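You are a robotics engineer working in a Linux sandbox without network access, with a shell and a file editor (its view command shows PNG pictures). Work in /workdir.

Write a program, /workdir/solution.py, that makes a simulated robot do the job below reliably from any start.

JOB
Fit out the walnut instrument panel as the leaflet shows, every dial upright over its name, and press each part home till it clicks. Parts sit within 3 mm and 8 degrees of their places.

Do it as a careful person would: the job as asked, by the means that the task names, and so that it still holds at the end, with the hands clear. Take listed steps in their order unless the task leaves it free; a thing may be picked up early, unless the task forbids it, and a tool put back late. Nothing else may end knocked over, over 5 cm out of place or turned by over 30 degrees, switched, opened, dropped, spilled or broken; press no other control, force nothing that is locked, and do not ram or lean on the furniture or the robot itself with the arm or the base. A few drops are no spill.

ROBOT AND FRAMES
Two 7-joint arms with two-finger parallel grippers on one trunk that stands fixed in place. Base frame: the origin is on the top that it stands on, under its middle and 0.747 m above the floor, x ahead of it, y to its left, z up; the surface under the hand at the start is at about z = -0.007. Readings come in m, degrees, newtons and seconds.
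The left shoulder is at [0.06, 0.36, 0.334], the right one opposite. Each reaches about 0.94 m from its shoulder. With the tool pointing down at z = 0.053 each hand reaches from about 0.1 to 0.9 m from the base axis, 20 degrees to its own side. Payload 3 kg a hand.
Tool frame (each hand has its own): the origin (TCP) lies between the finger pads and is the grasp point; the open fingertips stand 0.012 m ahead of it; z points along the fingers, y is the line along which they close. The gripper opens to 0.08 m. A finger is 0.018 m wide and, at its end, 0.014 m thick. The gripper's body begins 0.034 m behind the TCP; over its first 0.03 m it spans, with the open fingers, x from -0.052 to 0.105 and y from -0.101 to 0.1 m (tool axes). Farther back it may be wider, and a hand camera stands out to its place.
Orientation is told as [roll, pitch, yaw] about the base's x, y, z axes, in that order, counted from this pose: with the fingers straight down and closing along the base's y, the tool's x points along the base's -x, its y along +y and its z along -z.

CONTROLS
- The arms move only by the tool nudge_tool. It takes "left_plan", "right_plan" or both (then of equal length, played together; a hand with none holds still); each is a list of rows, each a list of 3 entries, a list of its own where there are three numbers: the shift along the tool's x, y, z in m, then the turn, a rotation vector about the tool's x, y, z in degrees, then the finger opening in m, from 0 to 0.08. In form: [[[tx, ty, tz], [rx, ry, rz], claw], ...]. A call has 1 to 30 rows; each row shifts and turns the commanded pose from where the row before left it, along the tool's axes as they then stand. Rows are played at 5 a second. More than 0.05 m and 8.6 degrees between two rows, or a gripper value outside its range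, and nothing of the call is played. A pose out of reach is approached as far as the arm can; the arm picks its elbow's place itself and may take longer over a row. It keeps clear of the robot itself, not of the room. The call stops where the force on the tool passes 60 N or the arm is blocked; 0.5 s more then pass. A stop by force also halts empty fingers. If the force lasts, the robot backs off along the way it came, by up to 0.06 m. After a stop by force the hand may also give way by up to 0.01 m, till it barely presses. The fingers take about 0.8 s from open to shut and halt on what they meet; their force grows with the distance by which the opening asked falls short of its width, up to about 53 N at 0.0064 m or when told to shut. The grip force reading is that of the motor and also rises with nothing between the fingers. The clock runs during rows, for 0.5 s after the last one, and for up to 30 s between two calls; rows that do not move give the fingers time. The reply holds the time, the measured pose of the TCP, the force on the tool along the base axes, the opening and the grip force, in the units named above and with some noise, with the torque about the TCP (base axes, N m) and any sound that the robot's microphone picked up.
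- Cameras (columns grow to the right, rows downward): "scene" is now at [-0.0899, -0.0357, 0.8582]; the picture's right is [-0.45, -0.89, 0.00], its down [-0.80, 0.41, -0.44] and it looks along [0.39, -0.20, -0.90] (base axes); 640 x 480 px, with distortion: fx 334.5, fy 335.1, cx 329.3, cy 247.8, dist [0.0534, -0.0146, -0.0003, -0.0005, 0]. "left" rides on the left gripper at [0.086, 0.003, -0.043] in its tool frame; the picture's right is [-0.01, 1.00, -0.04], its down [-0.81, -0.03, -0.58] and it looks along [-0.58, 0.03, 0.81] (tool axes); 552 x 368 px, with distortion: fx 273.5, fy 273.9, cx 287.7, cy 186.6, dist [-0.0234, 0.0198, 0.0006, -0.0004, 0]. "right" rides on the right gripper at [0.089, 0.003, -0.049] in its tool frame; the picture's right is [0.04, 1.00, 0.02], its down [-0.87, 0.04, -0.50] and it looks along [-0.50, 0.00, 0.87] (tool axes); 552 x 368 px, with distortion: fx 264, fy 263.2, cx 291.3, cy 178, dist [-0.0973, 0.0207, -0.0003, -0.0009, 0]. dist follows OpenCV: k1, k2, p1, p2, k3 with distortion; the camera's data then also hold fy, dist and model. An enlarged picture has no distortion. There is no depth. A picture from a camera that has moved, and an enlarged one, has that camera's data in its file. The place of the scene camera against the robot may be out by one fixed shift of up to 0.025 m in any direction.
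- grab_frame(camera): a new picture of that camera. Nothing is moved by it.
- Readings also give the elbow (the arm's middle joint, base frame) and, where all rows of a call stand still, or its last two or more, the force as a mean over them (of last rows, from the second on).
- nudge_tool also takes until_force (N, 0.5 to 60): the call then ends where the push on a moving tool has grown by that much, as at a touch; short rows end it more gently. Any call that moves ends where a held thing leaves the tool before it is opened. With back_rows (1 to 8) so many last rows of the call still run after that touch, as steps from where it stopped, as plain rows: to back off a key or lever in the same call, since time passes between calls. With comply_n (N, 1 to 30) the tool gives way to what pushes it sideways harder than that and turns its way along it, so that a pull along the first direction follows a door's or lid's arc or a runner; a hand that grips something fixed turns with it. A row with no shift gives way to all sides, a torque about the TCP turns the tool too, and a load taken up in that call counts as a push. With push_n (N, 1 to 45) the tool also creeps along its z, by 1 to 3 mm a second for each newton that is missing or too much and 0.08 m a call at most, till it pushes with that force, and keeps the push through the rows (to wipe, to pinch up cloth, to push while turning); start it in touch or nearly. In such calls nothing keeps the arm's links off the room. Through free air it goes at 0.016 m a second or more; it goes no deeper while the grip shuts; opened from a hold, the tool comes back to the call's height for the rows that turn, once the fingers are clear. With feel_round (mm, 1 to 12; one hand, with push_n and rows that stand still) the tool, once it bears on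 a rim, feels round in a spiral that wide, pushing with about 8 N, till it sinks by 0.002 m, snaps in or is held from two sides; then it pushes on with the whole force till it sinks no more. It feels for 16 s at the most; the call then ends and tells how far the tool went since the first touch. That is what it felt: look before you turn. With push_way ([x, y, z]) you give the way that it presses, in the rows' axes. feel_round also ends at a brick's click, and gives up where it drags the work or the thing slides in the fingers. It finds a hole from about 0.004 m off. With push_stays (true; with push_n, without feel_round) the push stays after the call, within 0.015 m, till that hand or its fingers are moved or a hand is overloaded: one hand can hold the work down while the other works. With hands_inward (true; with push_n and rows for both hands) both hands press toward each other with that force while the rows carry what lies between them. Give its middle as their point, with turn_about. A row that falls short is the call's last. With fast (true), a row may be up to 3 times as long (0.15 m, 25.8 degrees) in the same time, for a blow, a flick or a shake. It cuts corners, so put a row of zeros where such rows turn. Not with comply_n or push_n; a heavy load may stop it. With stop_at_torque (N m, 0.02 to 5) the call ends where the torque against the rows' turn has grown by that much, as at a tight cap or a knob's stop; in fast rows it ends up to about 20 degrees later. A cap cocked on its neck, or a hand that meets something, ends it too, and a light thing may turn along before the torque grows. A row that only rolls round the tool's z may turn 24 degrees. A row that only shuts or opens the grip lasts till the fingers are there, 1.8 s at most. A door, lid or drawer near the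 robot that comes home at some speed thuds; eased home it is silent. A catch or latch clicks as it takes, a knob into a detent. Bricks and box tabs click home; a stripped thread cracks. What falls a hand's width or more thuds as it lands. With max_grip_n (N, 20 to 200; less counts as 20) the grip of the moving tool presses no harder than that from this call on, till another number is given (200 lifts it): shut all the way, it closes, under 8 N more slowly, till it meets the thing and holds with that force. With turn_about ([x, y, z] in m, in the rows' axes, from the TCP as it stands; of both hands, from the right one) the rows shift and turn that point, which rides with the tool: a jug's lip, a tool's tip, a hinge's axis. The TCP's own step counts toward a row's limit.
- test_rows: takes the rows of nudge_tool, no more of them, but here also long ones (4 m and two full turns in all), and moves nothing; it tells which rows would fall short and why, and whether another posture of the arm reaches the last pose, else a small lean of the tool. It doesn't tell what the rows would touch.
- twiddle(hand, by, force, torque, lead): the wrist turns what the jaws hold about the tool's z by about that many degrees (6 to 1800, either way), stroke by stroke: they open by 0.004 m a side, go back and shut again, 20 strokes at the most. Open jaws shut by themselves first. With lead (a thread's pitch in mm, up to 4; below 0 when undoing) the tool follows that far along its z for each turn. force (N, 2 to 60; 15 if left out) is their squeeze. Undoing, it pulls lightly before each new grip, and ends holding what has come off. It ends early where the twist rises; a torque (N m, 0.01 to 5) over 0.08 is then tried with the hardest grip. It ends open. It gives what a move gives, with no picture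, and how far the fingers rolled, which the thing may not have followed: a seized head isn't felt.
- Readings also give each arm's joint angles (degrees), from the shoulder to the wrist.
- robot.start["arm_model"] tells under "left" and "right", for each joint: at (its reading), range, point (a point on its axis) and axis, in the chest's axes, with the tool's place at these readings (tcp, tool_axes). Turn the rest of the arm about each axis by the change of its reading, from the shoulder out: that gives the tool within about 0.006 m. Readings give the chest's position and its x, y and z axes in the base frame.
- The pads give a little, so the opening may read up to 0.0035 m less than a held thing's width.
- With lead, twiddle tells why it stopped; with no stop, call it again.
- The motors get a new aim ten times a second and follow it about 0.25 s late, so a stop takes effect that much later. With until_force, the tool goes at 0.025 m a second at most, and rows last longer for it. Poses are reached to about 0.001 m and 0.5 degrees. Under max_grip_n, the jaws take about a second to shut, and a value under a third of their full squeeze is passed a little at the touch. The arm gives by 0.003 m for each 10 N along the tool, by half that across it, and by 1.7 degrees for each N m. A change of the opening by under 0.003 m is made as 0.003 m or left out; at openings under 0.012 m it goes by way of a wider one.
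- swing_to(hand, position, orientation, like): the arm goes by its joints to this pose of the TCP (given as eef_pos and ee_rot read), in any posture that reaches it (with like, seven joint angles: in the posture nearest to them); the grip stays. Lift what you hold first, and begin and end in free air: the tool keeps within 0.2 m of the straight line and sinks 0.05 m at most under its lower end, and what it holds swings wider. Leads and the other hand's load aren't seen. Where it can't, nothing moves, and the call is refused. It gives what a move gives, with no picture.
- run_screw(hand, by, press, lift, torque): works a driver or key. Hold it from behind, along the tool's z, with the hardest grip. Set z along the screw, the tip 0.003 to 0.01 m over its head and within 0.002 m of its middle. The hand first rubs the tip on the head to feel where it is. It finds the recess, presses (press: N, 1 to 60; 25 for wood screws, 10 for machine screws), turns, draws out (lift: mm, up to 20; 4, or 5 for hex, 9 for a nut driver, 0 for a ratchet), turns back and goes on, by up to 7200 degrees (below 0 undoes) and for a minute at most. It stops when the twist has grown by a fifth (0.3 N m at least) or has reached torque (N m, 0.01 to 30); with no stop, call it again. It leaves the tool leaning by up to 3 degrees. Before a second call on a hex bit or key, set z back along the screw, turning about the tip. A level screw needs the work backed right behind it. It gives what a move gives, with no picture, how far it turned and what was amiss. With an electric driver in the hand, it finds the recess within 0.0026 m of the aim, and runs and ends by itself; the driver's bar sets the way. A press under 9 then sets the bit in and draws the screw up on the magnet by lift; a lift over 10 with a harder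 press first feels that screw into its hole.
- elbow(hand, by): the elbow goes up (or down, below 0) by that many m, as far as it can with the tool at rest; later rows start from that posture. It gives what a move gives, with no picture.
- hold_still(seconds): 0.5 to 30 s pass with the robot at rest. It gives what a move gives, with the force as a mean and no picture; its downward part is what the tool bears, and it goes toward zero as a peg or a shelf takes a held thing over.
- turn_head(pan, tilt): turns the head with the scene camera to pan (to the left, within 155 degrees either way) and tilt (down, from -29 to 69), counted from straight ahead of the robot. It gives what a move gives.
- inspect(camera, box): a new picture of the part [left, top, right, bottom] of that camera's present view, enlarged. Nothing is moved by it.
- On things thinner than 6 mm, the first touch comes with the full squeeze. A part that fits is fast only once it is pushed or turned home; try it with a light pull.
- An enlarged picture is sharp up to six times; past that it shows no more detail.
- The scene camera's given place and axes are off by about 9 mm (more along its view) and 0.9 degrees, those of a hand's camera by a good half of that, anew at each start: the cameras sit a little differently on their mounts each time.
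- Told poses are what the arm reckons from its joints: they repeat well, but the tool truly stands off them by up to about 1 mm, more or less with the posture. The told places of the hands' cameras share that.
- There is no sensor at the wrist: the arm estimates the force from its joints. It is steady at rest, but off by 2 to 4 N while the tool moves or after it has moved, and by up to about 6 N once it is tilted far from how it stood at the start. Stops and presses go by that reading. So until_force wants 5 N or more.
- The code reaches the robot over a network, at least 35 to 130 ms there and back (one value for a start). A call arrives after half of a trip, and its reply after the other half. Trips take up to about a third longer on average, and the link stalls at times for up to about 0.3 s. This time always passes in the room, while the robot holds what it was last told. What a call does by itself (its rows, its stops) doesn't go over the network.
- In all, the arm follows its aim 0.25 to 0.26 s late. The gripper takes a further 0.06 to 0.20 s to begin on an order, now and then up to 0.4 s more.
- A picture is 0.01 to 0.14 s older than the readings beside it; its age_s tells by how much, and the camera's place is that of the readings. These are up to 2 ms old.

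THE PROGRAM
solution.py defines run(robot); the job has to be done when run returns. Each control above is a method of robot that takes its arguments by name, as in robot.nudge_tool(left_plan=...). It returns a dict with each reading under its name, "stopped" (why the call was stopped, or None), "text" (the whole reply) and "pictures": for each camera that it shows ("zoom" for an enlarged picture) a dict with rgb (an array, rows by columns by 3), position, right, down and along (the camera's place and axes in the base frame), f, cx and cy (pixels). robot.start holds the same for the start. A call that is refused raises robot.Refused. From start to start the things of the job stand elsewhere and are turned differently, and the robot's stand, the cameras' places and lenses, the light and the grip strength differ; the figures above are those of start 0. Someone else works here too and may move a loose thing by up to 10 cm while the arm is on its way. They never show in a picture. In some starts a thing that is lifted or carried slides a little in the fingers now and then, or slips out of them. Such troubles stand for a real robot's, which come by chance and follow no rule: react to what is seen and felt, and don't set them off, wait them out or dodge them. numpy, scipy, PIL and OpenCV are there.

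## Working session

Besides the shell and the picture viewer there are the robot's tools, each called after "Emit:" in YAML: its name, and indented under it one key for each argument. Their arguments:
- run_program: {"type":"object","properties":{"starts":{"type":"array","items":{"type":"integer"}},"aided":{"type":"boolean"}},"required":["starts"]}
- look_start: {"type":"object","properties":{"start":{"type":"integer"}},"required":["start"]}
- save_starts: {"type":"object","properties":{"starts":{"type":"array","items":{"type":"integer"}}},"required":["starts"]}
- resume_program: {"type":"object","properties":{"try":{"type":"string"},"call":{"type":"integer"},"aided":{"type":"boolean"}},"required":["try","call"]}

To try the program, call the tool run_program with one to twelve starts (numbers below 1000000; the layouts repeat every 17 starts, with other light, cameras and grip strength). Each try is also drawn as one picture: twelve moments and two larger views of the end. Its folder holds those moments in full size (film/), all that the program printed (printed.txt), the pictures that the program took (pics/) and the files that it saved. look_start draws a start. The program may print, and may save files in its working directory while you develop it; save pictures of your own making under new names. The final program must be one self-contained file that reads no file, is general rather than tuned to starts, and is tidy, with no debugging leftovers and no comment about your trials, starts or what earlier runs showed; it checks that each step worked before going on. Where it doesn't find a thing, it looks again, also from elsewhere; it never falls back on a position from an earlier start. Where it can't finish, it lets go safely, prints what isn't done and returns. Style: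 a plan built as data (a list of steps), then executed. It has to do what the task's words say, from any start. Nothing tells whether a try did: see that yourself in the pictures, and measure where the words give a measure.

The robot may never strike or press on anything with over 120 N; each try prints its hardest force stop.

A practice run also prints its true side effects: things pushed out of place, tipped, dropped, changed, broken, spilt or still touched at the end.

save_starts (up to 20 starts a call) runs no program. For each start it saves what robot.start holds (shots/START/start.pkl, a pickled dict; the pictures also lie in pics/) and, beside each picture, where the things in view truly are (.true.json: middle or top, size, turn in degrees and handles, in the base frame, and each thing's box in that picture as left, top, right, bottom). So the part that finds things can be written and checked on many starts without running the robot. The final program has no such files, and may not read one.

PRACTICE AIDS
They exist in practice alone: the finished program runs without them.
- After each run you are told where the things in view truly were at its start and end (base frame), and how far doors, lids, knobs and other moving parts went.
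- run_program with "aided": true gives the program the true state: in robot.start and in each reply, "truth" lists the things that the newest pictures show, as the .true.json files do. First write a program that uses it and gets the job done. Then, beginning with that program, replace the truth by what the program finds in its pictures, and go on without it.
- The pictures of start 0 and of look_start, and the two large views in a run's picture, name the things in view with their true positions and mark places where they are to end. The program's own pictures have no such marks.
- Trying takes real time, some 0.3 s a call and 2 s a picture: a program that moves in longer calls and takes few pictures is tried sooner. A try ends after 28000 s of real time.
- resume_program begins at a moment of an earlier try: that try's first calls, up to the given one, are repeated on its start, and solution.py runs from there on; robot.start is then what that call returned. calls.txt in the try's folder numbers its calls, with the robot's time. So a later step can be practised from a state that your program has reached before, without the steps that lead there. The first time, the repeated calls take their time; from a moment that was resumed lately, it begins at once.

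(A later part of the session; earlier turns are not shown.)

```bash
cd /workdir && cat dev/src/32_fit.py dev/src/33_search.py; cat dev/log.py dev/x12.py dev/brief.py
```

```text
# ---------------------------------------------------------------- measuring a part

def polygon(piece, pixels):
    """Which of a piece's points make up its outline in a picture, in order."""
    return np.arange(len(pixels)) if piece.flat else cv2.convexHull(pixels.astype(np.float32), returnPoints=False).ravel()


def fill(image, pixels, value):
    cv2.fillPoly(image, [np.round(16 * np.clip(pixels, -2000, 2000)).astype(np.int32)], value, shift=4)


def far_to_near(pieces, level):
    """The pieces in the order in which they cover each other, for an eye at this level of the part."""
    above = [piece for piece in pieces if piece.points[:, 2].min() > level]
    return above[::-1] + [piece for piece in pieces if piece not in above]


def projected(pieces, pose, scale, view):
    """Each piece with the corners of its outline, from the farthest to the nearest."""
    for piece in far_to_near(pieces, moved(view.position, inverted(pose))[2] / (scale * MM)):
        points = moved(piece.points * scale * MM, pose)
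        yield piece, points[polygon(piece, view.project(points))]


def visible_outline(pieces, pose, scale, view):
    """Rows of a point and a direction along the edges of a part that the view shows."""
    covered = np.zeros(view.size[::-1], np.uint8)
    rows = []
    for _, points in list(projected(pieces, pose, scale, view))[::-1]:
        sides = np.roll(points, -1, 0) - points
        marks = np.r_[0, np.cumsum(np.linalg.norm(sides, axis=1))]
        along = np.arange(0.4 * MM, marks[-1], 1.2 * MM)
        side = np.searchsorted(marks, along) - 1
        samples = points[side] + unit(sides[side]) * (along - marks[side])[:, None]
        rows.append(np.hstack([samples, unit(sides[side])])[look_up(covered, view.project(samples)) == 0])
        fill(covered, view.project(points), 255)
    outline = np.vstack(rows)
    return outline[view.shows(outline[:, :3])]


class Fitting:
    """Lays the outline of a part on the edges in some views.

    A change of pose has six numbers: millimetres along the frame's axes, then degrees about them.
    """

    def __init__(self, pieces, scale, views, frame):
        self.pieces, self.scale, self.frame = pieces, scale, frame
        self.edges = [Edges(view, 1.2) for view in views]

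    def changed(self, pose, change):
        return pose[0] + self.frame @ change[:3] * MM, turn_about(self.frame @ np.radians(change[3:])) @ pose[1]

    def outlines(self, pose):
        outlines = [(edges, visible_outline(self.pieces, pose, self.scale, edges.view)) for edges in self.edges]
        return [(edges, outline) for edges, outline in outlines if len(outline) > 20]

    def support(self, pose, changes):
        """How well the outline lies on edges after each of these changes."""
        shifts = changes[:, None, :3] @ self.frame.T * MM
        turns = turn_about(np.radians(changes[:, 3:]) @ self.frame.T).transpose(0, 2, 1)
        total = np.zeros(len(changes))
        for edges, outline in self.outlines(pose):
            outline = outline[::len(outline) // 250 + 1]
            trials = np.concatenate([pose[0] + shifts + (outline[:, :3] - pose[0]) @ turns, outline[:, 3:] @ turns], -1)
            total += edges.support(*edges.drawn(trials))
        return total / len(self.edges)

    def misses(self, pose, reach):
        """Per point of the outline: how many pixels off its edge lies, a weight, and how a change moves it."""
        rows = [np.zeros((1, 8))]
        for edges, outline in self.outlines(pose):
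            pixels, normals = edges.drawn(outline)
            local = moved(outline[:, :3], inverted(pose))
            slopes = [((edges.view.project(moved(local, self.changed(pose, change))) - pixels) * normals).sum(1) / 0.01
                      for change in 0.01 * np.eye(6)]
            rows.append(np.column_stack([*edges.nearest(pixels, normals, reach), *slopes]))
        rows = np.vstack(rows)
        return rows[:, 0], rows[:, 1], rows[:, 2:]


def measure(pieces, guess, scale, views, reach, frame=np.eye(3)):
    """The pose in which the pieces fit the views best, up to a change of `reach` from the guess, and the share found."""
    fitting, reach = Fitting(pieces, scale, views, frame), np.array(reach, float)
    state = np.zeros(6)
    stride = max(1.5 * min(view.pixel_size(guess[0]) for view in views) / MM, 0.3, reach[:3].min() / 8)
    for steps in (np.array([stride] * 3 + [0] * 3), np.array([0] * 3 + [max(1, reach[3:].min() / 5)] * 3)):
        spans = [np.arange(-(span // step), span // step + 1) * step if step and span >= 2 else [0.0]
                 for span, step in zip(reach, steps)]
        changes = np.array(list(itertools.product(*spans)))
        doubt = 0.02 * (((state + changes) / (reach + 1e-3)) ** 2).sum(1)
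        state = state + changes[np.argmax(fitting.support(fitting.changed(guess, state), changes) - doubt)]
    prior = 1 / (reach / 6 + 1e-4) ** 2
    for pixel_reach in (6, 4, 3, 3):
        offsets, weights, slopes = fitting.misses(fitting.changed(guess, state), pixel_reach)
        change = np.zeros(6)
        for _ in range(4):
            trust = weights / (1 + ((offsets - slopes @ change) / (pixel_reach / 4)) ** 2)
            change = np.linalg.solve((slopes.T * trust) @ slopes + np.diag(prior), (slopes.T * trust) @ offsets - prior * state)
        state = state + change
    return fitting.changed(guess, state), float(np.mean((weights > 0.15) & (np.abs(offsets - slopes @ change) < 1.5)))




# ---------------------------------------------------------------- finding the parts

CELL = 1.25     # nominal millimetres in a cell of a map of the bench
CHANNELS = {"shade": slice(0, 1), "cast": slice(1, 4), "edge": slice(4, 6), "colour": slice(6, 9)}


def hue(colours):
    red, green, blue = np.moveaxis(np.array(colours, float), -1, 0)
    return np.degrees(np.arctan2(np.sqrt(3) * (green - blue), 2 * red - green - blue))


def traits(colours):
    """Per cell, whatever the light: the fine shading, the colour's cast and the direction of an edge."""
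    light = cv2.GaussianBlur(np.log(colours + 25), (0, 0), 0.6)
    grey = light.mean(-1)
    down, across = np.gradient(light, axis=(0, 1))
    a, b, mixed = (down * down).sum(-1), (across * across).sum(-1), (down * across).sum(-1)
    edge = np.dstack([a - b, 2 * mixed]) / (a + b + 0.06 ** 2)[..., None]
    return np.dstack([grey - cv2.GaussianBlur(grey, (0, 0), 2.5), light - grey[..., None], edge, colours]).astype(np.float32)


def painted(kind, axes, ground):
    """A part as seen from straight above its middle, with four pixels to a cell."""
    def cells(points):
        return ((points + kind.length / 2 * UP) @ axes.T)[:, 1::-1] / CELL

    half = (np.abs(cells(kind.points)).max(0) if 0 <= axes[2, 2] < 1 else np.full(2, np.hypot(*cells(kind.points).T).max())).astype(int) + 3
    image = np.full((*(8 * half[::-1] + 4), 3), ground, np.uint8)
    for piece in far_to_near(kind.pieces, 1000 * axes[2, 2]):
        pixels = (cells(piece.points) + half) * 4 + 1.5
        fill(image, pixels[polygon(piece, pixels)], piece.colour)
    return image


def dial_turned(kind, pose, scale, view):
    """The pose of a dial turned so that its printing agrees with the view, and how well it agrees."""
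    def detail(colours):
        light = ndimage.gaussian_filter1d(np.log(colours + 25.0), 1.5, axis=1, mode="wrap")
        return unit((light - ndimage.gaussian_filter1d(light, 60, axis=1, mode="wrap")).reshape(-1)).reshape(light.shape)

    rings = np.array([arc(radius, DIAL_FACE, 0, 359.5, 720) for radius in np.arange(7, 22.6, 0.5)])
    image = painted(kind, np.eye(3), MAT)
    printed = detail(look_up(cv2.GaussianBlur(image, (0, 0), 0.8), rings[..., 1::-1] * 4 / CELL + (len(image) - 1) / 2))
    seen = detail(view.colours(moved(rings * scale * MM, pose)))
    agreement = np.fft.irfft((np.fft.rfft(seen, axis=1) * np.fft.rfft(printed, axis=1).conj()).sum((0, 2)))
    return spun(pose, agreement.argmax() / 2), float(agreement.max())


def portrait(kind, axes, ground):
    small = cv2.resize(painted(kind, axes, ground), None, fx=0.25, fy=0.25, interpolation=cv2.INTER_AREA).astype(np.float32)
    return traits(cv2.GaussianBlur(small, (0, 0), 0.5))


def bench_map(views, grid):
    """The traits on a level grid, mostly from the views that look straight down on each cell."""
    total, weights = 0.0, 1e-12
    for view in views:
        weight = ndimage.binary_erosion(view.shows(grid), iterations=2) * unit(view.position - grid)[..., 2] ** 30
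        total, weights = total + traits(view.colours(grid, 0.6)) * weight[..., None], weights + weight[..., None]
    return (total / weights).astype(np.float32)


def likeness(bench, pattern, cues):
    """How well a portrait matches the map round each cell, up to about 1."""
    def match(channels, method):
        return cv2.matchTemplate(bench[..., channels].copy(), pattern[..., channels].copy(), method)

    scores = [match(CHANNELS[cue], cv2.TM_CCOEFF_NORMED) for cue in cues]
    scores.append(np.tanh(1.2 * match(CHANNELS["edge"], cv2.TM_CCORR) / np.sum(pattern[..., CHANNELS["edge"]] ** 2)))
    return np.pad(np.prod(np.maximum(scores, 0), 0) ** (1 / len(scores)), [(size // 2,) for size in pattern.shape[:2]])


def peaks(scores, count):
    cells = np.argwhere((scores == ndimage.maximum_filter(scores, 15)) & (scores > 0.2))
    return sorted(map(tuple, cells), key=lambda cell: -scores[cell])[:count]


def sightings(kind, bench, grid):
    """The places where a part of this kind may stand, as (score, middle of its top, axes on the grid)."""
    standing = kind.rests[0]
    scores = np.array([likeness(bench, portrait(kind, axes, kind.ground), kind.cues) for axes in standing])
    best, turn = scores.max(0), scores.argmax(0)
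    for peak in peaks(best, 14):
        score, axes = best[peak], standing[turn[peak]]
        if kind.tint:
            row, column = np.round(peak + axes[:2, 1] * kind.tint[1] / CELL).astype(int)
            colour = bench[row - 2:row + 3, column - 2:column + 3, CHANNELS["colour"]].mean((0, 1))
            score *= np.exp(-(wrap(hue(colour) - hue(kind.tint[0])) / 60) ** 2)
        yield float(score), grid[peak], axes


@dataclass(eq=False)
class Part:
    kind: Kind
    pose: tuple     # the middle of its top, and its axes

    @property
    def upright(self):
        return self.pose[1][2, 2] > 0.99

    @property
    def middle(self):
        return moved(-self.kind.length / 2 * MM * UP, self.pose)

    @property
    def showing(self):
        return self.kind.head if self.upright else self.kind.pieces

    def body(self, scale):
        return moved(self.kind.points * scale * MM, self.pose)


def located(part, scale, views, reach):
    """The true pose of a part that stands within `reach` millimetres of its supposed place, and how sure that is."""
    kind = part.kind
    pose, share = measure(part.showing, part.pose, scale, views, (*reach, 0, 0, 4 * reach[0] * (kind.symmetry == 180)))
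    if kind.symmetry == 360 and part.upright:
        pose, agreement = dial_turned(kind, pose, scale, views[0])
        share = min(share, agreement)
    return pose, share


def examined(part, scale, views):
    """A stray part with its place and its tilt measured in views from several sides, and how sure that is."""
    kind, pose = part.kind, part.pose
    for reach in ((4, 4, 4, 10, 10, 10), (1.9, 1.9, 1.9, 6, 6, 6)):
        pose, share = measure(kind.pieces, pose, scale, views, reach)
    axis = pose[1][:, 2]
    if abs(axis[2]) > 0.99:
        part = Part(kind, (pose[0], turn_z(bearing(pose[1][:, 1]) - 90) @ tipped(180 * (axis[2] < 0))))
        pose, share = located(part, scale, [best_view(views, pose[0]), *views], (1, 1, 1))
    elif kind.symmetry != 180:
        pose = pose[0], turn_z(bearing(axis)) @ tipped(np.degrees(np.arccos(axis[2])))
    return Part(kind, pose), share


def best_view(views, point):
    """The view that looks most steeply down on a point."""
    ring = point + arc(0.03, 0, count=8)
    return max(views, key=lambda view: view.shows(ring).mean() + unit(view.position - point)[2])


def find_parts(kinds, views, panel, u_range, v_range, known):
    """Parts that stand in a region and are not yet known, one for each entry of `kinds` as far as they are seen."""
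    plane = level_grid(u_range, v_range, 0, CELL)
    seen = []
    for height in {kind.stands for kind in kinds}:
        grid = panel.at(plane[..., 0], plane[..., 1], height - 2 - PANEL_HEIGHT)
        bench = bench_map(views, grid)
        for kind in {kind for kind in kinds if kind.stands == height}:
            seen += [(score, Part(kind, (top + 2 * panel.scale * MM * UP, turn_z(panel.yaw) @ axes)))
                     for score, top, axes in sightings(kind, bench, grid) if not panel.covers(top, 10)
                     and all(apart(top, part.pose[0]) > part.kind.radius * MM for part in known)]
    sites, scores, choices = [], np.zeros((len(kinds), len(seen))), {}
    for score, part in sorted(seen, key=lambda sighting: -sighting[0]):
        site = next((index for index, first in enumerate(sites)
                     if apart(first.pose[0], part.pose[0]) < max(first.kind.radius, part.kind.radius, 15) * MM), len(sites))
        sites += [part] * (site == len(sites))
        for row, kind in enumerate(kinds):
            if kind is part.kind and score > max(scores[row, site], 0.4):
                scores[row, site], choices[row, site] = score, part
    parts = [choices[pair] for pair in zip(*linear_sum_assignment(-scores)) if pair in choices]
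    for part in parts:
        part.pose, _ = located(part, panel.scale, [best_view(views, part.pose[0])], (2.5, 2.5, 0))
    return parts


def find_blocks(parts, views, panel):
    """The wooden blocks in which these parts stand, by their outlines."""
    blocks = {}
    for kind, holes in BLOCK_HOLES.items():
        tops = [np.r_[part.pose[0][:2], panel.table + kind.stands * panel.scale * MM]
                for part in parts if part.kind in BLOCK_HOLDS[kind]
                and abs(panel.local(part.pose[0])[2] + PANEL_HEIGHT - part.kind.stands) < 4]
        if tops:
            view, outline = best_view(views, np.mean(tops, 0)), rectangle(*np.ptp(kind.points, axis=0)[:2])
            poses = [(top - axes @ hole * panel.scale * MM, axes)
                     for axes in map(turn_z, np.arange(0, 360, 1.5)) for top in tops for hole in holes]
            edges = Edges(view, 1.5)
            support = edges.support(*edges.drawn(np.array([placed(outline, *pose, panel.scale) for pose in poses])))
            if support.max() > 0.4:
                blocks[kind] = Part(kind, poses[support.argmax()])
    return blocks


def sameness(part, scale, views, earlier):
    """How much the place of a part looks as it did in earlier views, from 0 to 1."""
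    body = part.body(scale)
    low, high = body.min(0) - 0.004, body.max(0) + 0.004
    grid = level_grid((low[0], high[0]), (low[1], high[1]), body[:, 2].min(), CELL * MM)
    now, then = (cv2.GaussianBlur(np.log(best_view(some, part.middle).colours(grid) + 25), (0, 0), 1.5) for some in (views, earlier))
    return max(float(unit((now - now.mean((0, 1))).ravel()) @ unit((then - then.mean((0, 1))).ravel())), 0)


def strays(kind, views, panel, spot, span, supports):
    """How a part that got away may be resting within `span` nominal millimetres of a spot, as (score, part).

    The supports are the colours and the bodies of the things that it may lie on, from the lowest to the highest.
    """
    u, v, _ = panel.local(spot)
    plane = level_grid((u - span, u + span), (v - span, v + span), 0, CELL)
    topmost, found = np.full(plane.shape[:2], 255, np.uint8), []
    for index, (_, body) in enumerate(supports):
        fill(topmost, ((panel.local(body) - plane[0, 0]) / CELL)[:, 1::-1], index)
    for (index, (ground, body)), attitudes in itertools.product(enumerate(supports), kind.rests):
        if (topmost == index).any():
            floor = panel.at(plane[..., 0], plane[..., 1], panel.local(body[0])[2])
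            height = np.ptp(kind.points @ attitudes[0][2]) * (0.6 + 0.35 * abs(attitudes[0][2, 2]))
            bench = bench_map(views, floor + height * panel.scale * MM * UP)
            cues = kind.cues if attitudes[0][2, 2] == 1 else ("cast",)
            for group in np.array_split(attitudes, 1 if abs(attitudes[0][2, 2]) > 0.99 else 6):
                scores = np.array([likeness(bench, portrait(kind, axes, ground), cues) for axes in group])
                best, turn = scores.max(0) * (topmost == index), scores.argmax(0)
                found += [(float(best[peak]), Part(kind, kind.resting(floor[peak], turn_z(panel.yaw) @ group[turn[peak]], panel.scale)))
                          for peak in peaks(best, 8)]
    return sorted(found, key=lambda stray: -stray[0])


def recognised(guess, views, panel, supports):
    """How a supposed part truly rests, by close views from several sides; None if it is not there."""
    def merit(result):
        score, part, share = result
        return share + 0.3 * score + part.upright * (share > 0.5) * (0.3 if kind.symmetry == 360 else 0.08)

    kind, spot = guess.kind, guess.middle
    guesses = [stray for stray in strays(kind, views, panel, spot, 80, supports) if apart(stray[1].middle, spot) < 0.025]
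    results = sorted(((score, *examined(part, panel.scale, views)) for score, part in [(0.55, guess), *guesses[:9]]), key=merit)
    results += [(score, *examined(part, panel.scale, views)) for score, part, _ in results[-3:]]
    _, part, share = max(results, key=merit)
    return part if share > 0.5 else None




# ======== dev logger
import pickle, time as _time
_LOG=open('log.txt','w'); _M=open('measures.pkl','wb'); _CTX={}
def _say(*a): print(*a,file=_LOG,flush=True)
def _f(v,k=1000,n=1): return '['+' '.join('%.*f'%(n,x*k) for x in np.ravel(v))+']'
def _patch(owner,name,after=None,before=None):
    old=getattr(owner,name) if owner else globals()[name]
    def new(*a,**k):
        if before: before(*a,**k)
        r=old(*a,**k)
        if after: after(r,*a,**k)
        return r
    if owner: setattr(owner,name,new)
    else: globals()[name]=new
def _played(r,A,h,rows,goal=None,**o):
    R=A.reading; p=A.pose(h); extra={k:v for k,v in R.items() if not k.startswith(('left_','right_','left joints','right joints','chest','head','pictures','text','time','stopped','stops','truth'))}
    _say('   %.1f %s n%d'%(R['time'],h[0],len(rows)),_f(p[0]),_f(tool_angles(p[1]),1,0),'e'+_f(p[0]-goal[0]) if goal else '','F'+_f(A.force(h),1,0),'w%.1f/%.0f'%(A.width(h)*1000,R[h+'_grip_force']),o or '',(R['stopped'] or '').replace('the force on the tool changed by as much as was asked; the commanded pose now li','TOUCH'+' '*100)[:110].strip(),extra or '')
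_patch(Arms,'play',_played)
def _unreached(r,A,h,poses):
    if not r:
        t=A.robot.test_rows(**{h+'_plan':[A.row(h,*q) for q in zip([A.aim[h],*poses],poses)]})
        _say('   test_rows: no',h,[str(v)[:260] for k,v in t.items() if 'short' in k])
_patch(Arms,'reaches',_unreached)
class _Spy:
    def __init__(s,r): s._r=r
    def __getattr__(s,n):
        a=getattr(s._r,n)
        if n not in('inspect',): return a
        def f(**k):
            R=a(**k); _CTX['truth']=R.get('truth'); return R
        return f
_old_arms=Arms.__init__
Arms.__init__=lambda A,r: _old_arms(A,_Spy(r))
def _truly(pose):
    T=_CTX.get('truth')
    if isinstance(T,dict): T=T.get('things') or sum([v.get('things',[]) if isinstance(v,dict) else v for v in T.values() if isinstance(v,(list,dict))],[])
    T=[t for t in T or [] if isinstance(t,dict) and 'foot_top_z' in t and max(t['size'])<0.07]
    if not T: return ''
    t=min(T,key=lambda t:np.linalg.norm(np.r_[t['centre'][:2],t['foot_top_z'][1]]-pose[0]))
    return 'TRUE %s d%s yaw %s/%.0f tilt %s'%(t['name'],_f(np.r_[t['centre'][:2],t['foot_top_z'][1]]-pose[0],1000,0),t.get('yaw'),bearing(pose[1][:,0]),t.get('tilt'))
def _elbow(A,h,t):
    post=A.limb[h].posture(A.aim[h])
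    if post is not None and np.linalg.norm(post[0]-A.reading[h+'_elbow'])>t: _say('   elbow off %.2f'%np.linalg.norm(post[0]-A.reading[h+'_elbow']),A.joints(h))
_patch(Arms,'raise_elbow',lambda r,A,h,t:_elbow(A,h,t),_elbow)
def _measured(r,pieces,guess,scale,view,reach,frame=np.eye(3)):
    if 'kind' not in _CTX: return
    _say('   measure',_CTX['stage'],_f((r[0][0]-guess[0])@frame),_f(Rotation.from_matrix(r[0][1]@guess[1].T).as_rotvec(degrees=True)@frame,1),'share %.2f'%r[1],_truly(r[0]))
    pickle.dump(dict(_CTX,guess=guess,scale=scale,views=[v.__dict__ for v in view],reach=reach,frame=frame,result=r),_M); _M.flush()
_patch(None,'measure',_measured)
_patch(None,'dial_turned',lambda r,kind,pose,*a: 'kind' in _CTX and _say('   dial turn %.1f agreement %.2f'%(bearing((pose[1].T@r[0][1])[:,0]),r[1])))
for _n,_v in list(vars(Handling).items()):
    if callable(_v) and _n not in ('__init__','at_pick','over_pick','over_goal','load','in_reach','holds','look_at','steep_over'):
        def _b(H,*a,_n=_n,**k): _CTX.update(stage=_n,kind=H.kind.name,panel=H.panel.__dict__,goal=H.way.goal); _say('  '+_n)
        _patch(Handling,_n,before=_b)
def _chosen(r,F,kind,seat,*a):
    w=r.way; _CTX['seat']=seat; _say('==',kind.name,seat,w.hand,'direct' if w.seat else 'RELAY','cost %.1f'%w.cost,'grip',_f(tool_angles(w.hold.grip[1]),1,0),'spin',w.spin,'from',_f(w.part.pose[0],1000,0),'width %.1f'%(w.hold.width*1000))
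    if not w.part.upright: _say('   note: tilt %.0f -> %.0f, lean %.0f -> %.0f'%(_tilt(w.part.pose),_tilt(w.goal),lean_of(w.part.pose[1]@w.hold.grip[1]),lean_of(w.goal[1]@w.hold.grip[1])),'to',_f(w.goal[0],1000,0))
_patch(Fitter,'choose',_chosen)
_patch(None,'adjust',lambda r,p,m,v,d: _say('adjust',d,r[1],_f(r[0].origin),'%.2f %.4f'%(r[0].yaw,r[0].scale),[_f(m[h]) for h in HANDS]))
_SV={}
_patch(Workplace,'calibrate',lambda r,W,views,d: _SV.update(views=views))
def _furnished(r,W,points,views):
    pickle.dump(dict(start=dict(W.arms.robot.start),panel=W.panel.__dict__,mounts=W.arms.mount,points=points,fixtures=W.fixtures,loose=[(p.kind.name,p.pose) for p in W.loose],blocks=[(k.name,p.pose) for k,p in W.blocks.items()],views=[v.__dict__ for v in _SV['views']]),open('survey.pkl','wb'))
    _say('furnished',len(points),len(W.loose))
_patch(Workplace,'furnish',_furnished)
_old_init=Trouble.__init__
def _trouble(self,*a): _old_init(self,*a); _say('!! TROUBLE',*a)
Trouble.__init__=_trouble
_patch(Workplace,'look_round',lambda r,W,k,s: _say('   looked round',_f(s,1000,0),[(p.kind.name,_f(p.pose[0],1000,0)) for p in W.loose if apart(p.pose[0],s)<0.15],'missing',[k.name for k in W.missing()]),lambda W,k,s:_CTX.pop('kind',0))
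def _tilt(p): return np.degrees(np.arccos(np.clip(p[1][2,2],-1,1)))
_X=open('examined.pkl','wb'); _EX=[]
_patch(None,'examined',lambda r,p,s,views: _EX.append((r,views)))
def _examine(r,W,g):
    best=sorted(_EX,key=lambda e:-e[0][1])
    _say('   note: examine',g.kind.name,_f(g.middle,1000,0),'%.0f ->'%_tilt(g.pose),'FOUND %.0f'%_tilt(W.loose[-1].pose) if r else 'no',' '.join('%.2f/%.0f'%(e[0][1],_tilt(e[0][0].pose)) for e in best[:4]),_truly((g.middle,g.pose[1])))
    if _EX: pickle.dump(dict(kind=g.kind.name,guess=g.pose,views=[v.__dict__ for v in _EX[0][1]],found=W.loose[-1].pose if r else None),_X); _X.flush()
_patch(Workplace,'examine',_examine,lambda W,g:(_CTX.pop('kind',0),_EX.clear()))
class _Cap(BaseException): pass
def _capped(A,*a,**k):
    if A.reading['time']>_CTX.get('cap',3000): _say('!! CAP'); raise RuntimeError('dev cap')
_patch(Arms,'play',before=_capped)

# dev: go on with later stages whatever happens
def execute(plan, fitter, refused, _old=execute):
    for stage in sorted({s.stage for s in plan}): _old([s for s in plan if s.stage==stage],fitter,refused)
import sys,re,glob,subprocess
# only the unusual lines of dev/sum.py
out=subprocess.run(['python3','dev/sum.py']+sys.argv[1:],capture_output=True,text=True); out.stdout=re.sub(r'\n   (!! no hand can bring.*|\*check_hold.*feel_round.: \d, .push_way.: [^}]*}\s*{.since[^}]*})(?=\n)','',out.stdout); print(out.stderr[-500:],end='')
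for blk in re.split(r'\n(?=\S)',out.stdout):
    low=[float(x) for x in re.findall(r' [ts](\.\d\d)',blk) if float(x)<.45]
    if blk.startswith('#') or '\n' in blk.strip() or low or 'dial' in blk or ('SNAP' not in blk and 'RELAY' not in blk and not blk.startswith(('pull','cal'))):
        print('\n'.join(re.sub(r"\{'push_n.*",'feel_round',l)[:170] for l in blk.strip().split('\n')))
```

```bash
cd /workdir && cat dev/src/50_plan.py
```

```text
# ---------------------------------------------------------------- choosing poses

def shell(low, high, spacing):
    """Points on the faces of a box."""
    grid = np.stack(np.meshgrid(*(np.linspace(a, b, int((b - a) / spacing) + 2) for a, b in zip(low, high))), -1)
    return grid[((grid == low) | (grid == high)).any(-1)]


PALM = 0.031        # how far behind the TCP the gripper's body begins
INNER_REACH = 0.45  # this near to its shoulder, a hand is clear of the wall however it turns
WRIST = np.vstack([arc(radius, side, 0, 342, 20) for radius, side in ((46, -50), (48, 0), (48, 50), (48, 100), (27, 127))]) * MM


class Hand:
    """A gripper at one opening, with what it holds: the room it takes up and the poses that suit it."""

    def __init__(self, arms, name, opening, load=()):
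        self.limb, self.bases, self.opening = arms.limb[name], [limb.shoulder for limb in arms.limb.values()], opening
        y, eye = opening / 2 / MM, arms.eye[name] / MM
        half = np.vstack([shell((-9, y, -8), (9, y + 15, 12), 4),
                          shell((-10.5, y + 8, -17), (10.5, y + 21, -8), 6),
                          shell((-10.5, y + 10, -35), (10.5, y + 27, -17), 6),
                          shell((-23, 0, -115), (23, 103, -PALM / MM), 9),
                          shell((-53, 0, -86), (0, 18, -44), 9),
                          shell((0, 0, -100), (eye[0] + 28, 21, eye[2] + 11), 9),
                          shell((-34, 0, -150), (34, 90, -108), 15),
                          *(arc(47, z, 0, 180, 10) for z in range(-280, -100, 25))]) * MM
        self.points = np.vstack([half, half * [1, -1, 1], *load])

    def bulk(self, pose, posture, swivels=(-7, 7)):
        """Points on the gripper and on the forearm, which may stand turned about the tool by these angles."""
        points = moved(self.points, pose)
        if posture is None:
            return points
        (elbow, wrist, _), flange, along = posture, self.limb.flange(pose), pose[1][:, 2]
        outward = unit(flange - wrist)
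        housing = wrist - flange + WRIST @ [along, outward, np.cross(along, outward) * np.sign(self.limb.shoulder[1])]
        housing = flange + np.vstack(housing @ turn_about(np.outer(np.radians(swivels), along)))
        forearm = np.vstack([housing + share * (elbow - wrist) for share in (0, 0.2, 0.45)])
        return np.vstack([points, forearm[apart(forearm, self.limb.shoulder) > 0.22]])

    def sweep(self, pose):
        """Where the gripper and the forearm may be at a pose, however the elbow has sagged."""
        return self.bulk(pose, self.limb.posture(pose), (-45, -22, 0, 22, 45))

    def strain(self, room, pose):
        """What speaks against a pose: 0 for an easy one with room all round, infinite for an impossible one."""
        radius = apart(self.limb.flange(pose), self.limb.shoulder)
        possible = 0.285 < radius < 0.78 and room.depths(moved(self.points, pose))[0] <= 0
        posture = self.limb.posture(pose) if possible else None
        if posture is None:
            return np.inf
        slack = self.limb.slack(posture[2])
        if slack[6] < 12 or slack[3:].min() < 5:
            return np.inf
        bulk = self.bulk(pose, posture)
        worries = [(0.34 - radius) / 0.012, (radius - 0.7) / 0.03, (40 - slack[6]) / 10, (20 - slack[4:6].min()) / 5]
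        worries += [(0.11 - apart(bulk[bulk[:, 2] < 0.125], base).min(initial=1)) / 0.004
                    for base in self.bases if apart(pose[0], base) < 0.24]
        worries += [(0.15 - apart(bulk, base).min()) / 0.01
                    for base in self.bases if base is not self.limb.shoulder and apart(pose[0], base) < 0.35]
        return np.maximum(worries, 0).sum() + room.crowding(bulk)

    def route(self, room, start, goal):
        """The legs of a way that rises, passes over everything and comes straight down on the goal."""
        def arch(*stops):
            poses = [pose for pair in zip(stops, stops[1:]) for pose in level_route(self.limb, *pair)]
            sweeps = [self.sweep(pose) for pose in poses]
            return arched(poses, [room.lift(sweep) for sweep in sweeps]), any(room.walled(sweep).any() for sweep in sweeps)

        def crown(poses):
            return max(pose[0][2] for pose in poses)

        if apart(start[0], goal[0]) < 0.01 and np.allclose(start[1], goal[1], atol=0.1):
            return [start, [raised(goal, crown([start, goal]) - goal[0][2])], goal]
        poses, walled = arch(start, goal)
        if walled or crown(poses) > max(crown([start, goal]) + 0.05, 0.25):
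            detour, _ = arch(start, *(self.limb.drawn_in(pose, INNER_REACH) for pose in (start, goal)), goal)
            poses = detour if walled or crown(detour) < crown(poses) - 0.03 else poses
        return [poses[0], poses, goal]


EASY_LEANS = (0, 8, 16, 23, 30, 35, 40, 45, -8, -15, -22)
ALL_LEANS = range(-38, 66, 4)
TO_TAKE, TO_LET_GO = 0.011, 0.006       # how much wider than a part the fingers open


@dataclass
class Hold:
    """One way to hold a part."""
    cost: float
    grip: tuple         # the tool's pose in the part's own frame
    spins: np.ndarray   # how far the grip may be turned about the part when it is taken
    width: float
    opening: float
    rough: bool = False  # whether the part may turn as the fingers close


@dataclass
class Transfer:
    """One way to take a part and set it down elsewhere."""
    cost: float
    hand: str
    part: Part
    hold: Hold
    spin: float
    goal: tuple         # the part's pose as it is let go
    seat: tuple         # None for a goal on the table

    @property
    def pick(self):
        return composed(spun(self.part.pose, self.spin), self.hold.grip)

    @property
    def release(self):
        return composed(self.goal, self.hold.grip)


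def lowest_edge(axes):
    """From the TCP to the middle of the fingertips' lowest edge, or of their ends where those lie level."""
    return axes @ [-0.009 * np.sign(axes[2, 0]) * (abs(axes[2, 0]) > 0.05), 0, 0.012]


def grip_at(depth, turn, lean, roll=0.0):
    axes = tool_axes(turn, lean, roll)
    return (-depth - lowest_edge(axes)[2]) * UP, axes


def lean_of(axes):
    return np.degrees(np.arctan2(axes[2, 0], -axes[2, 2]))


def lean_cost(lean):
    return max(lean / 14, -lean / 10)


def seat_pose(kind, seat, panel, short=0.0):
    """The pose of a part in its seat, `short` nominal millimetres from home."""
    return panel.at(*seat, kind.seated + short), turn_z(panel.yaw)


class Planner:
    """Weighs the ways to move one part, in a room that does not hold it."""

    def __init__(self, arms, room, panel, kind, thorough):
        self.arms, self.room, self.panel, self.kind = arms, room, panel, kind
        self.scale = panel.scale * MM
        self.leans, self.stride = (ALL_LEANS, 7.5) if thorough else (EASY_LEANS, 15)
        self.spins = np.arange(0, 360, kind.symmetry or self.stride)
        self.hand = functools.cache(functools.partial(Hand, arms))

    def width(self, turn, points=None):
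        return np.ptp((self.kind.points if points is None else points) @ turn_z(turn)[:, 1]) * self.scale

    def upright_holds(self, makeshift):
        """Holds on a standing part. The makeshift ones, shallow or askew, only do to move it on the table."""
        kind = self.kind
        styles = [(2 * rank, depth, 0) for rank, depth in enumerate(kind.holds)]
        sides = [(0, turn, 0) for turn in np.arange(0, max(kind.symmetry, 1), 90 if kind.symmetry == 180 else self.stride)]
        if makeshift:
            styles += [(2.5 + abs(roll) / 6, kind.holds[-1] - 4, roll) for roll in (0, -9, 9) if kind.holds[-1] > 10]
        if makeshift and kind.symmetry == 180:
            sides += [(cost, sign * turn, sign * skew) for sign in (-1, 1) for cost, turn, skew in
                      ((0.5, 0, 11), (0.5, 90, 12), (1, 90, 24), (1.5, 34, 0), (2, 24, 0), (2, 45, 0))]
        return [Hold(first + second + lean_cost(lean), grip_at(depth * self.scale, turn, lean, roll), self.spins + skew,
                     self.width(turn), min(self.width(turn + skew) + TO_TAKE, OPEN), kind.symmetry == 180 and (turn + skew) % 90 != 0)
                for (first, depth, roll), (second, turn, skew), lean in itertools.product(styles, sides, self.leans)]

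    def low_grip(self, hand, part, point, axes):
        """The grip that has a point of the part between the pads, with the hand clear of the ground; None if there is none."""
        tool = raised((point, axes), max(self.room.depths(moved(hand.points, (point, axes)))[0] + 1.2 * MM, 0))
        on_pads = (np.abs(moved(point, inverted(tool))) < np.array([6.5, 2, 9.5]) * MM).all()
        under_palm = moved(part.body(self.panel.scale), inverted(tool))[:, 2].min() > -PALM
        return composed(inverted(part.pose), tool) if on_pads and under_palm else None

    def fallen_holds(self, part):
        """Holds across a part that lies or stands on its head: by its widest place or by its foot."""
        kind, best = self.kind, {}
        widest = kind.points[kind.points[:, 1] > kind.points[:, 1].max() - 0.1]
        places = [(0, widest[:, 2].mean()), (2, 3.5 - kind.length)]
        turns = range(0, 360, 90 if kind.symmetry == 180 else 15)
        for (extra, level), lean, turn, name in itertools.product(places, range(-178, 180, 4), turns, HANDS):
            point, axes = composed(part.pose, (level * self.scale * UP, tool_axes(turn, lean)))
            if abs(axes[2, 1]) < 0.16 and ALL_LEANS[0] <= lean_of(axes) <= ALL_LEANS[-1]:
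                hand = self.hand(name, min(self.width(turn) + TO_TAKE, OPEN))
                grip = self.low_grip(hand, part, point, axes)
                cost = hand.strain(self.room, composed(part.pose, grip)) if grip else np.inf
                if cost < best.get((level, lean, name), [np.inf])[0]:
                    width = self.width(turn, kind.points[kind.points[:, 2] < level + 14])
                    best[level, lean, name] = cost, Hold(extra + lean_cost(lean_of(axes)) / 3, grip, np.zeros(1), width, hand.opening)
        return [hold for _, hold in best.values()]

    def rough_holds(self, part):
        """Holds round the middle of a fallen part from any side, to get it out of a corner."""
        for yaw, lean in itertools.product(range(0, 360, 10), (0, 10, 20, 30, 40, -10, -20)):
            axes = tool_axes(yaw + bearing(part.pose[1][:, 2]), lean)
            width = round(2 * np.abs((part.body(self.panel.scale) - part.middle) @ axes[:, 1]).max(), 3)
            grip = self.low_grip(self.hand(HANDS[0], width + TO_LET_GO), part, part.middle, axes)
            if grip and width + TO_LET_GO <= OPEN:
                yield Hold(1 + 3 * abs(np.sin(np.radians(2 * yaw))) + lean_cost(lean), grip, np.zeros(1), width, width + TO_LET_GO, True)

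    def feasible(self, hand, grip, places):
        """The cost, the tool's yaw and the index for each of these (cost, pose of the part) that the hand can reach."""
        tools = [composed(pose, grip) for _, pose in places]
        costs = [extra + hand.strain(self.room, tool) for (extra, _), tool in zip(places, tools)]
        return [(cost, bearing(-tool[1][:, 0]), index) for index, (cost, tool) in enumerate(zip(costs, tools)) if cost < np.inf]

    def transfers(self, part, holds, goals_for, seat=None):
        """For each hand and hold that is not much worse than the best, the easiest ways to its (cost, goal)."""
        ways = []
        for hold, name in itertools.product(sorted(holds, key=lambda hold: hold.cost), HANDS):
            spare = min([way.cost for way in ways], default=np.inf) + 1.5 - hold.cost
            picks = [(0, spun(part.pose, spin)) for spin in hold.spins if spare > 0]
            picks = self.feasible(self.hand(name, hold.opening), hold.grip, picks)
            goals = [goal for goal in goals_for(hold.grip) if goal[0] < spare - min(picks)[0]] if picks else []
            sets = self.feasible(self.hand(name, hold.width + TO_LET_GO), hold.grip, goals)
            now, taken = bearing(-self.arms.aim[name][1][:, 0]), []
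            pairs = sorted((first + second + (abs(wrap(here - now)) + abs(wrap(there - here))) / 250, (here, there), pick, goal)
                           for (first, here, pick), (second, there, goal) in itertools.product(picks, sets))
            for cost, yaws, pick, goal in pairs[:40]:
                if len(taken) < 3 and all(np.abs(wrap(np.subtract(yaws, other))).max() > 10 for other in taken):
                    taken.append(yaws)
                    ways.append(Transfer(hold.cost + cost, name, part, hold, hold.spins[pick], goals[goal][1], seat))
        return sorted(ways, key=lambda way: way.cost)

    def to_seat(self, part, seat):
        """A part is let go before the fingers meet the panel, or earlier still where its neighbours leave no room."""
        def goals_for(grip):
            short = max(1.2 - (grip[0] + lowest_edge(grip[1]))[2] / self.scale - kind.seated, 0)
            return [(more / 3, spun(seat_pose(kind, seat, self.panel, short + more), spin))
                    for more in (0, 6, 12) if short + more < kind.stem - 7 for spin in self.spins]

        kind = self.kind
        if part.upright:
            return self.transfers(part, self.upright_holds(False), goals_for, seat)
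        return [] if kind.symmetry == 360 else self.transfers(part, self.fallen_holds(part), goals_for, seat)

    def free_spots(self, count):
        """Places on the table, well clear of everything and handy for both arms."""
        spots = level_grid((0.25, 0.56), (-0.7, 0.7), self.panel.table, 0.02).reshape(-1, 3)
        spots = spots[np.abs(self.panel.local(spots)[:, 0]) < 470]
        reach = np.array([np.abs(apart(spots, limb.shoulder) - 0.47) for limb in self.arms.limb.values()])
        gaps = self.room.gaps(spots)
        merit = np.where(gaps > self.kind.radius * self.scale + 0.025, np.minimum(gaps, 0.1) - 0.2 * reach.min(0), -np.inf)
        for _ in range(count):
            if np.isfinite(merit.max()):
                yield spots[merit.argmax()]
                merit[apart(spots, spots[merit.argmax()]) < 0.15] = -np.inf

    def by_way_of_table(self, part, seat):
        """Ways to set a standing part down where it can be taken afresh; their costs include the way on to the seat."""
        kind, goals = self.kind, []
        onward = Planner(self.arms, self.room, self.panel, kind, False)
        for spot, yaw in itertools.product(self.free_spots(5), np.arange(0, max(kind.symmetry, 1), kind.symmetry / 4 or 1)):
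            stop = Part(kind, kind.resting(spot, turn_z(self.panel.yaw + yaw), self.panel.scale))
            goals += [(way.cost + 2, spun(stop.pose, spin)) for way in onward.to_seat(stop, seat)[:1] for spin in onward.spins]
        return self.transfers(part, self.upright_holds(True), lambda grip: goals)

    def to_rights(self, part):
        """Ways to set a fallen part down on its foot, or failing that on its side or as it is, with room round it."""
        @functools.cache
        def onward(spot, heading):
            """How hard it is to take the part at a flat angle once it lies there."""
            point = spot + turn_z(heading)[:, 0] * kind.length / 3 * self.scale + max(kind.radius * self.scale, 0.018) * UP
            return min(10, *(self.hand(name, OPEN / 2).strain(self.room, (point, tool_axes(heading + turn, lean)))
                             for name in HANDS for turn, lean in ((0, 50), (180, -22))))

        def all_round(cost, axes):
            for spot, yaw in itertools.product(spots, range(0, 360, 30)):
                pose = kind.resting(spot, turn_z(yaw) @ axes, self.panel.scale)
                yield cost + (onward(tuple(spot), round(bearing(pose[1][:, 2]))) if abs(axes[2, 2]) < 0.7 else 0), pose

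        def goals_for(grip):
            for (cost, tilt, play), off in itertools.product(rests, (0, -0.5, 0.5, -1, 1)):
                axes = tipped(tilt + off * play) @ turn_z(90 - bearing(grip[1][:, 1]))
                if ALL_LEANS[0] <= lean_of(axes @ grip[1]) <= ALL_LEANS[-1]:
                    yield from all_round(cost + 1.5 * abs(off) + lean_cost(lean_of(axes @ grip[1])) / 3, axes)

        kind, spots = self.kind, list(self.free_spots(4))
        rests = [(2, 0, 0.4 * kind.topples)] * (kind.topples > 8) + [(20, kind.lies, 20), (20, -kind.lies, 20)]
        return (self.transfers(part, self.fallen_holds(part), goals_for)
                or self.transfers(part, self.rough_holds(part), lambda grip: all_round(30, part.pose[1])))

    def to_table(self, part, seat):
        if not part.upright:
            return self.to_rights(part)
        return self.by_way_of_table(part, seat) if self.kind.topples > (8 if self.leans is ALL_LEANS else 18) else []
```

```bash
cd /workdir && cat dev/sum.py; cat dev/sab.py dev/x14.py; cat dev/rec.sh
```

```text
import sys,re,glob
# one line per transfer: take offset/share, hold offset/tilt/share, touches in insertion, press
for a in sys.argv[1:] or [sorted(glob.glob('runs/*'))[-1][5:8]]:
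  for d in sorted(glob.glob('runs/%03d_start'%int(a.split(':')[0])+(a.split(':')[1] if ':' in a else '*'))):
    print('#',d); stage=''; out=''
    for l in open(d+'/log.txt'):
        l=l.rstrip(); n=lambda k: re.findall(r'\[([^\]]*)\]',l)[k].split()
        if l.startswith('=='):
            print(out); m=re.match(r'== (.*) \((-?\d+),.*\) (\w)\w+ (\w+) cost (\S+) grip \[(\S+) (\S+) (\S+)\]',l)
            out='%s %s %s%s c%s g%s/%s'%(m[1].replace(' gauge','').replace('choke ',''),m[2],m[3].upper(),'' if m[4]=='direct' else ' '+m[4],m[5],m[6],m[7])+('' if float(m[8])==0 else '/'+m[8])
        elif re.match(r'  \w',l): stage=l.strip()
        elif l.startswith('   measure'):
            s=re.search(r'share (\S+)',l)[1]; v=list(map(float,n(0))); r=list(map(float,n(1)))
            big=max(map(abs,v))>1.2 or max(map(abs,r))>2
            out+=' %s%s'%(l.split()[1][:1],s[1:])+(' %s%s'%(v,r) if big else '').replace(', ',' ').replace('-0.0','0').replace('0.0','0')
        elif 'dial turn' in l:
            t,g=l.split()[2],l.split()[4]
            if abs(float(t))>2 or float(g)<.4: out+=' dial %s/%s'%(t,g)
        elif l.startswith('!!') or 'test_rows' in l or 'note' in l: out+='\n   '+l.strip().replace('; the commanded pose is now the measured one','').replace('TROUBLE ','')[:200]
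        elif 'looked' in l: out+=' looked, missing'+l.split('missing')[1]
        elif l.startswith('adjust'): out='cal '+' '.join(l.split()[2:11])
        elif re.match(r'   \d',l):
            if 'snap' in l: out+=' SNAP@%s(%s)'%(stage[:1],' '.join(n(-1)))
            elif 'TOUCH' in l and stage!='press': out+=' !%s%s'%(stage[:1],n(2)[2])
            elif 'TOUCH' in l: pass
            elif ('stopped' in l or 'reach' in l or 'heard' in l): out+='\n   *'+stage+' '+l.strip()[:150]
    print(out)

# ======== dev saboteur: lets the held part go in mid carry
_SAB=dict(when=lambda H: False,armed=False); _srng=np.random.default_rng(int(_time.time()))
_patch(Handling,'take',lambda r,H: _SAB.update(armed=_SAB['when'](H)))
_old_play=Arms.play
def _sab_play(A,h,rows,goal=None,**o):
    if _SAB['armed'] and len(rows)>6:
        _SAB['armed']=False; k=int(_srng.integers(3,min(len(rows),_SAB.get('late',16))))
        w=min(A.width(h)+0.02,0.08); rows=(rows+A.rest(h,3))[:k+3]
        _old_play(A,h,rows[:k]+[[a,b,w] for a,b,c in rows[k:]]); _old_play(A,h,A.rest(h,6)); _say('   note: DROPPED at row',k)
        A.reading=dict(A.reading,stopped='the held thing left the tool'); return False
    return _old_play(A,h,rows,goal,**o)
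Arms.play=_sab_play
def _things():
    T=_CTX.get('truth')
    if isinstance(T,dict): T=T.get('things') or sum([v.get('things',[]) if isinstance(v,dict) else v for v in T.values() if isinstance(v,(list,dict))],[])
    return [t for t in T or [] if isinstance(t,dict) and 'foot_top_z' in t and max(t['size'])<0.1]
def _named(kind,t):
    return all(w in t['name'] for w in kind.name.replace('volts','volt').split())

# closed-loop recovery test: each step's first lift may be dropped
_SEEN=set()
def _when(H):
    key=(H.kind.name,_CTX['seat']); new=key not in _SEEN; _SEEN.add(key)
    return new and _srng.random()<_ODDS.get(H.kind.name.split()[-1],0.5)
_ODDS=dict(gauge=0.7,clock=0.7,jewel=0.35,rocker=0.4,knob=0.6,ferrule=0.5,pull=0.6)
_SAB['when']=_when; _SAB['late']=14
_old_print=print
def print(*a,**k):
    if 'file' in k or 'Put off' not in a[0]: _old_print(*a,**k)
#!/bin/bash
# recovery view of a run
python3 dev/sum.py "$@" | grep -v "DROPPED at\|thud" | sed -E 's/ [tcs]\.[0-9]{2}//g; s/the (left|right) hand was the held thing left the tool/DROP/; s/   note: / /; s/ yaw [-0-9.]+\/[-0-9]+//; s/ SNAP@.\([^)]*\)/ SNAP/' | cut -c1-150 | uniq
```

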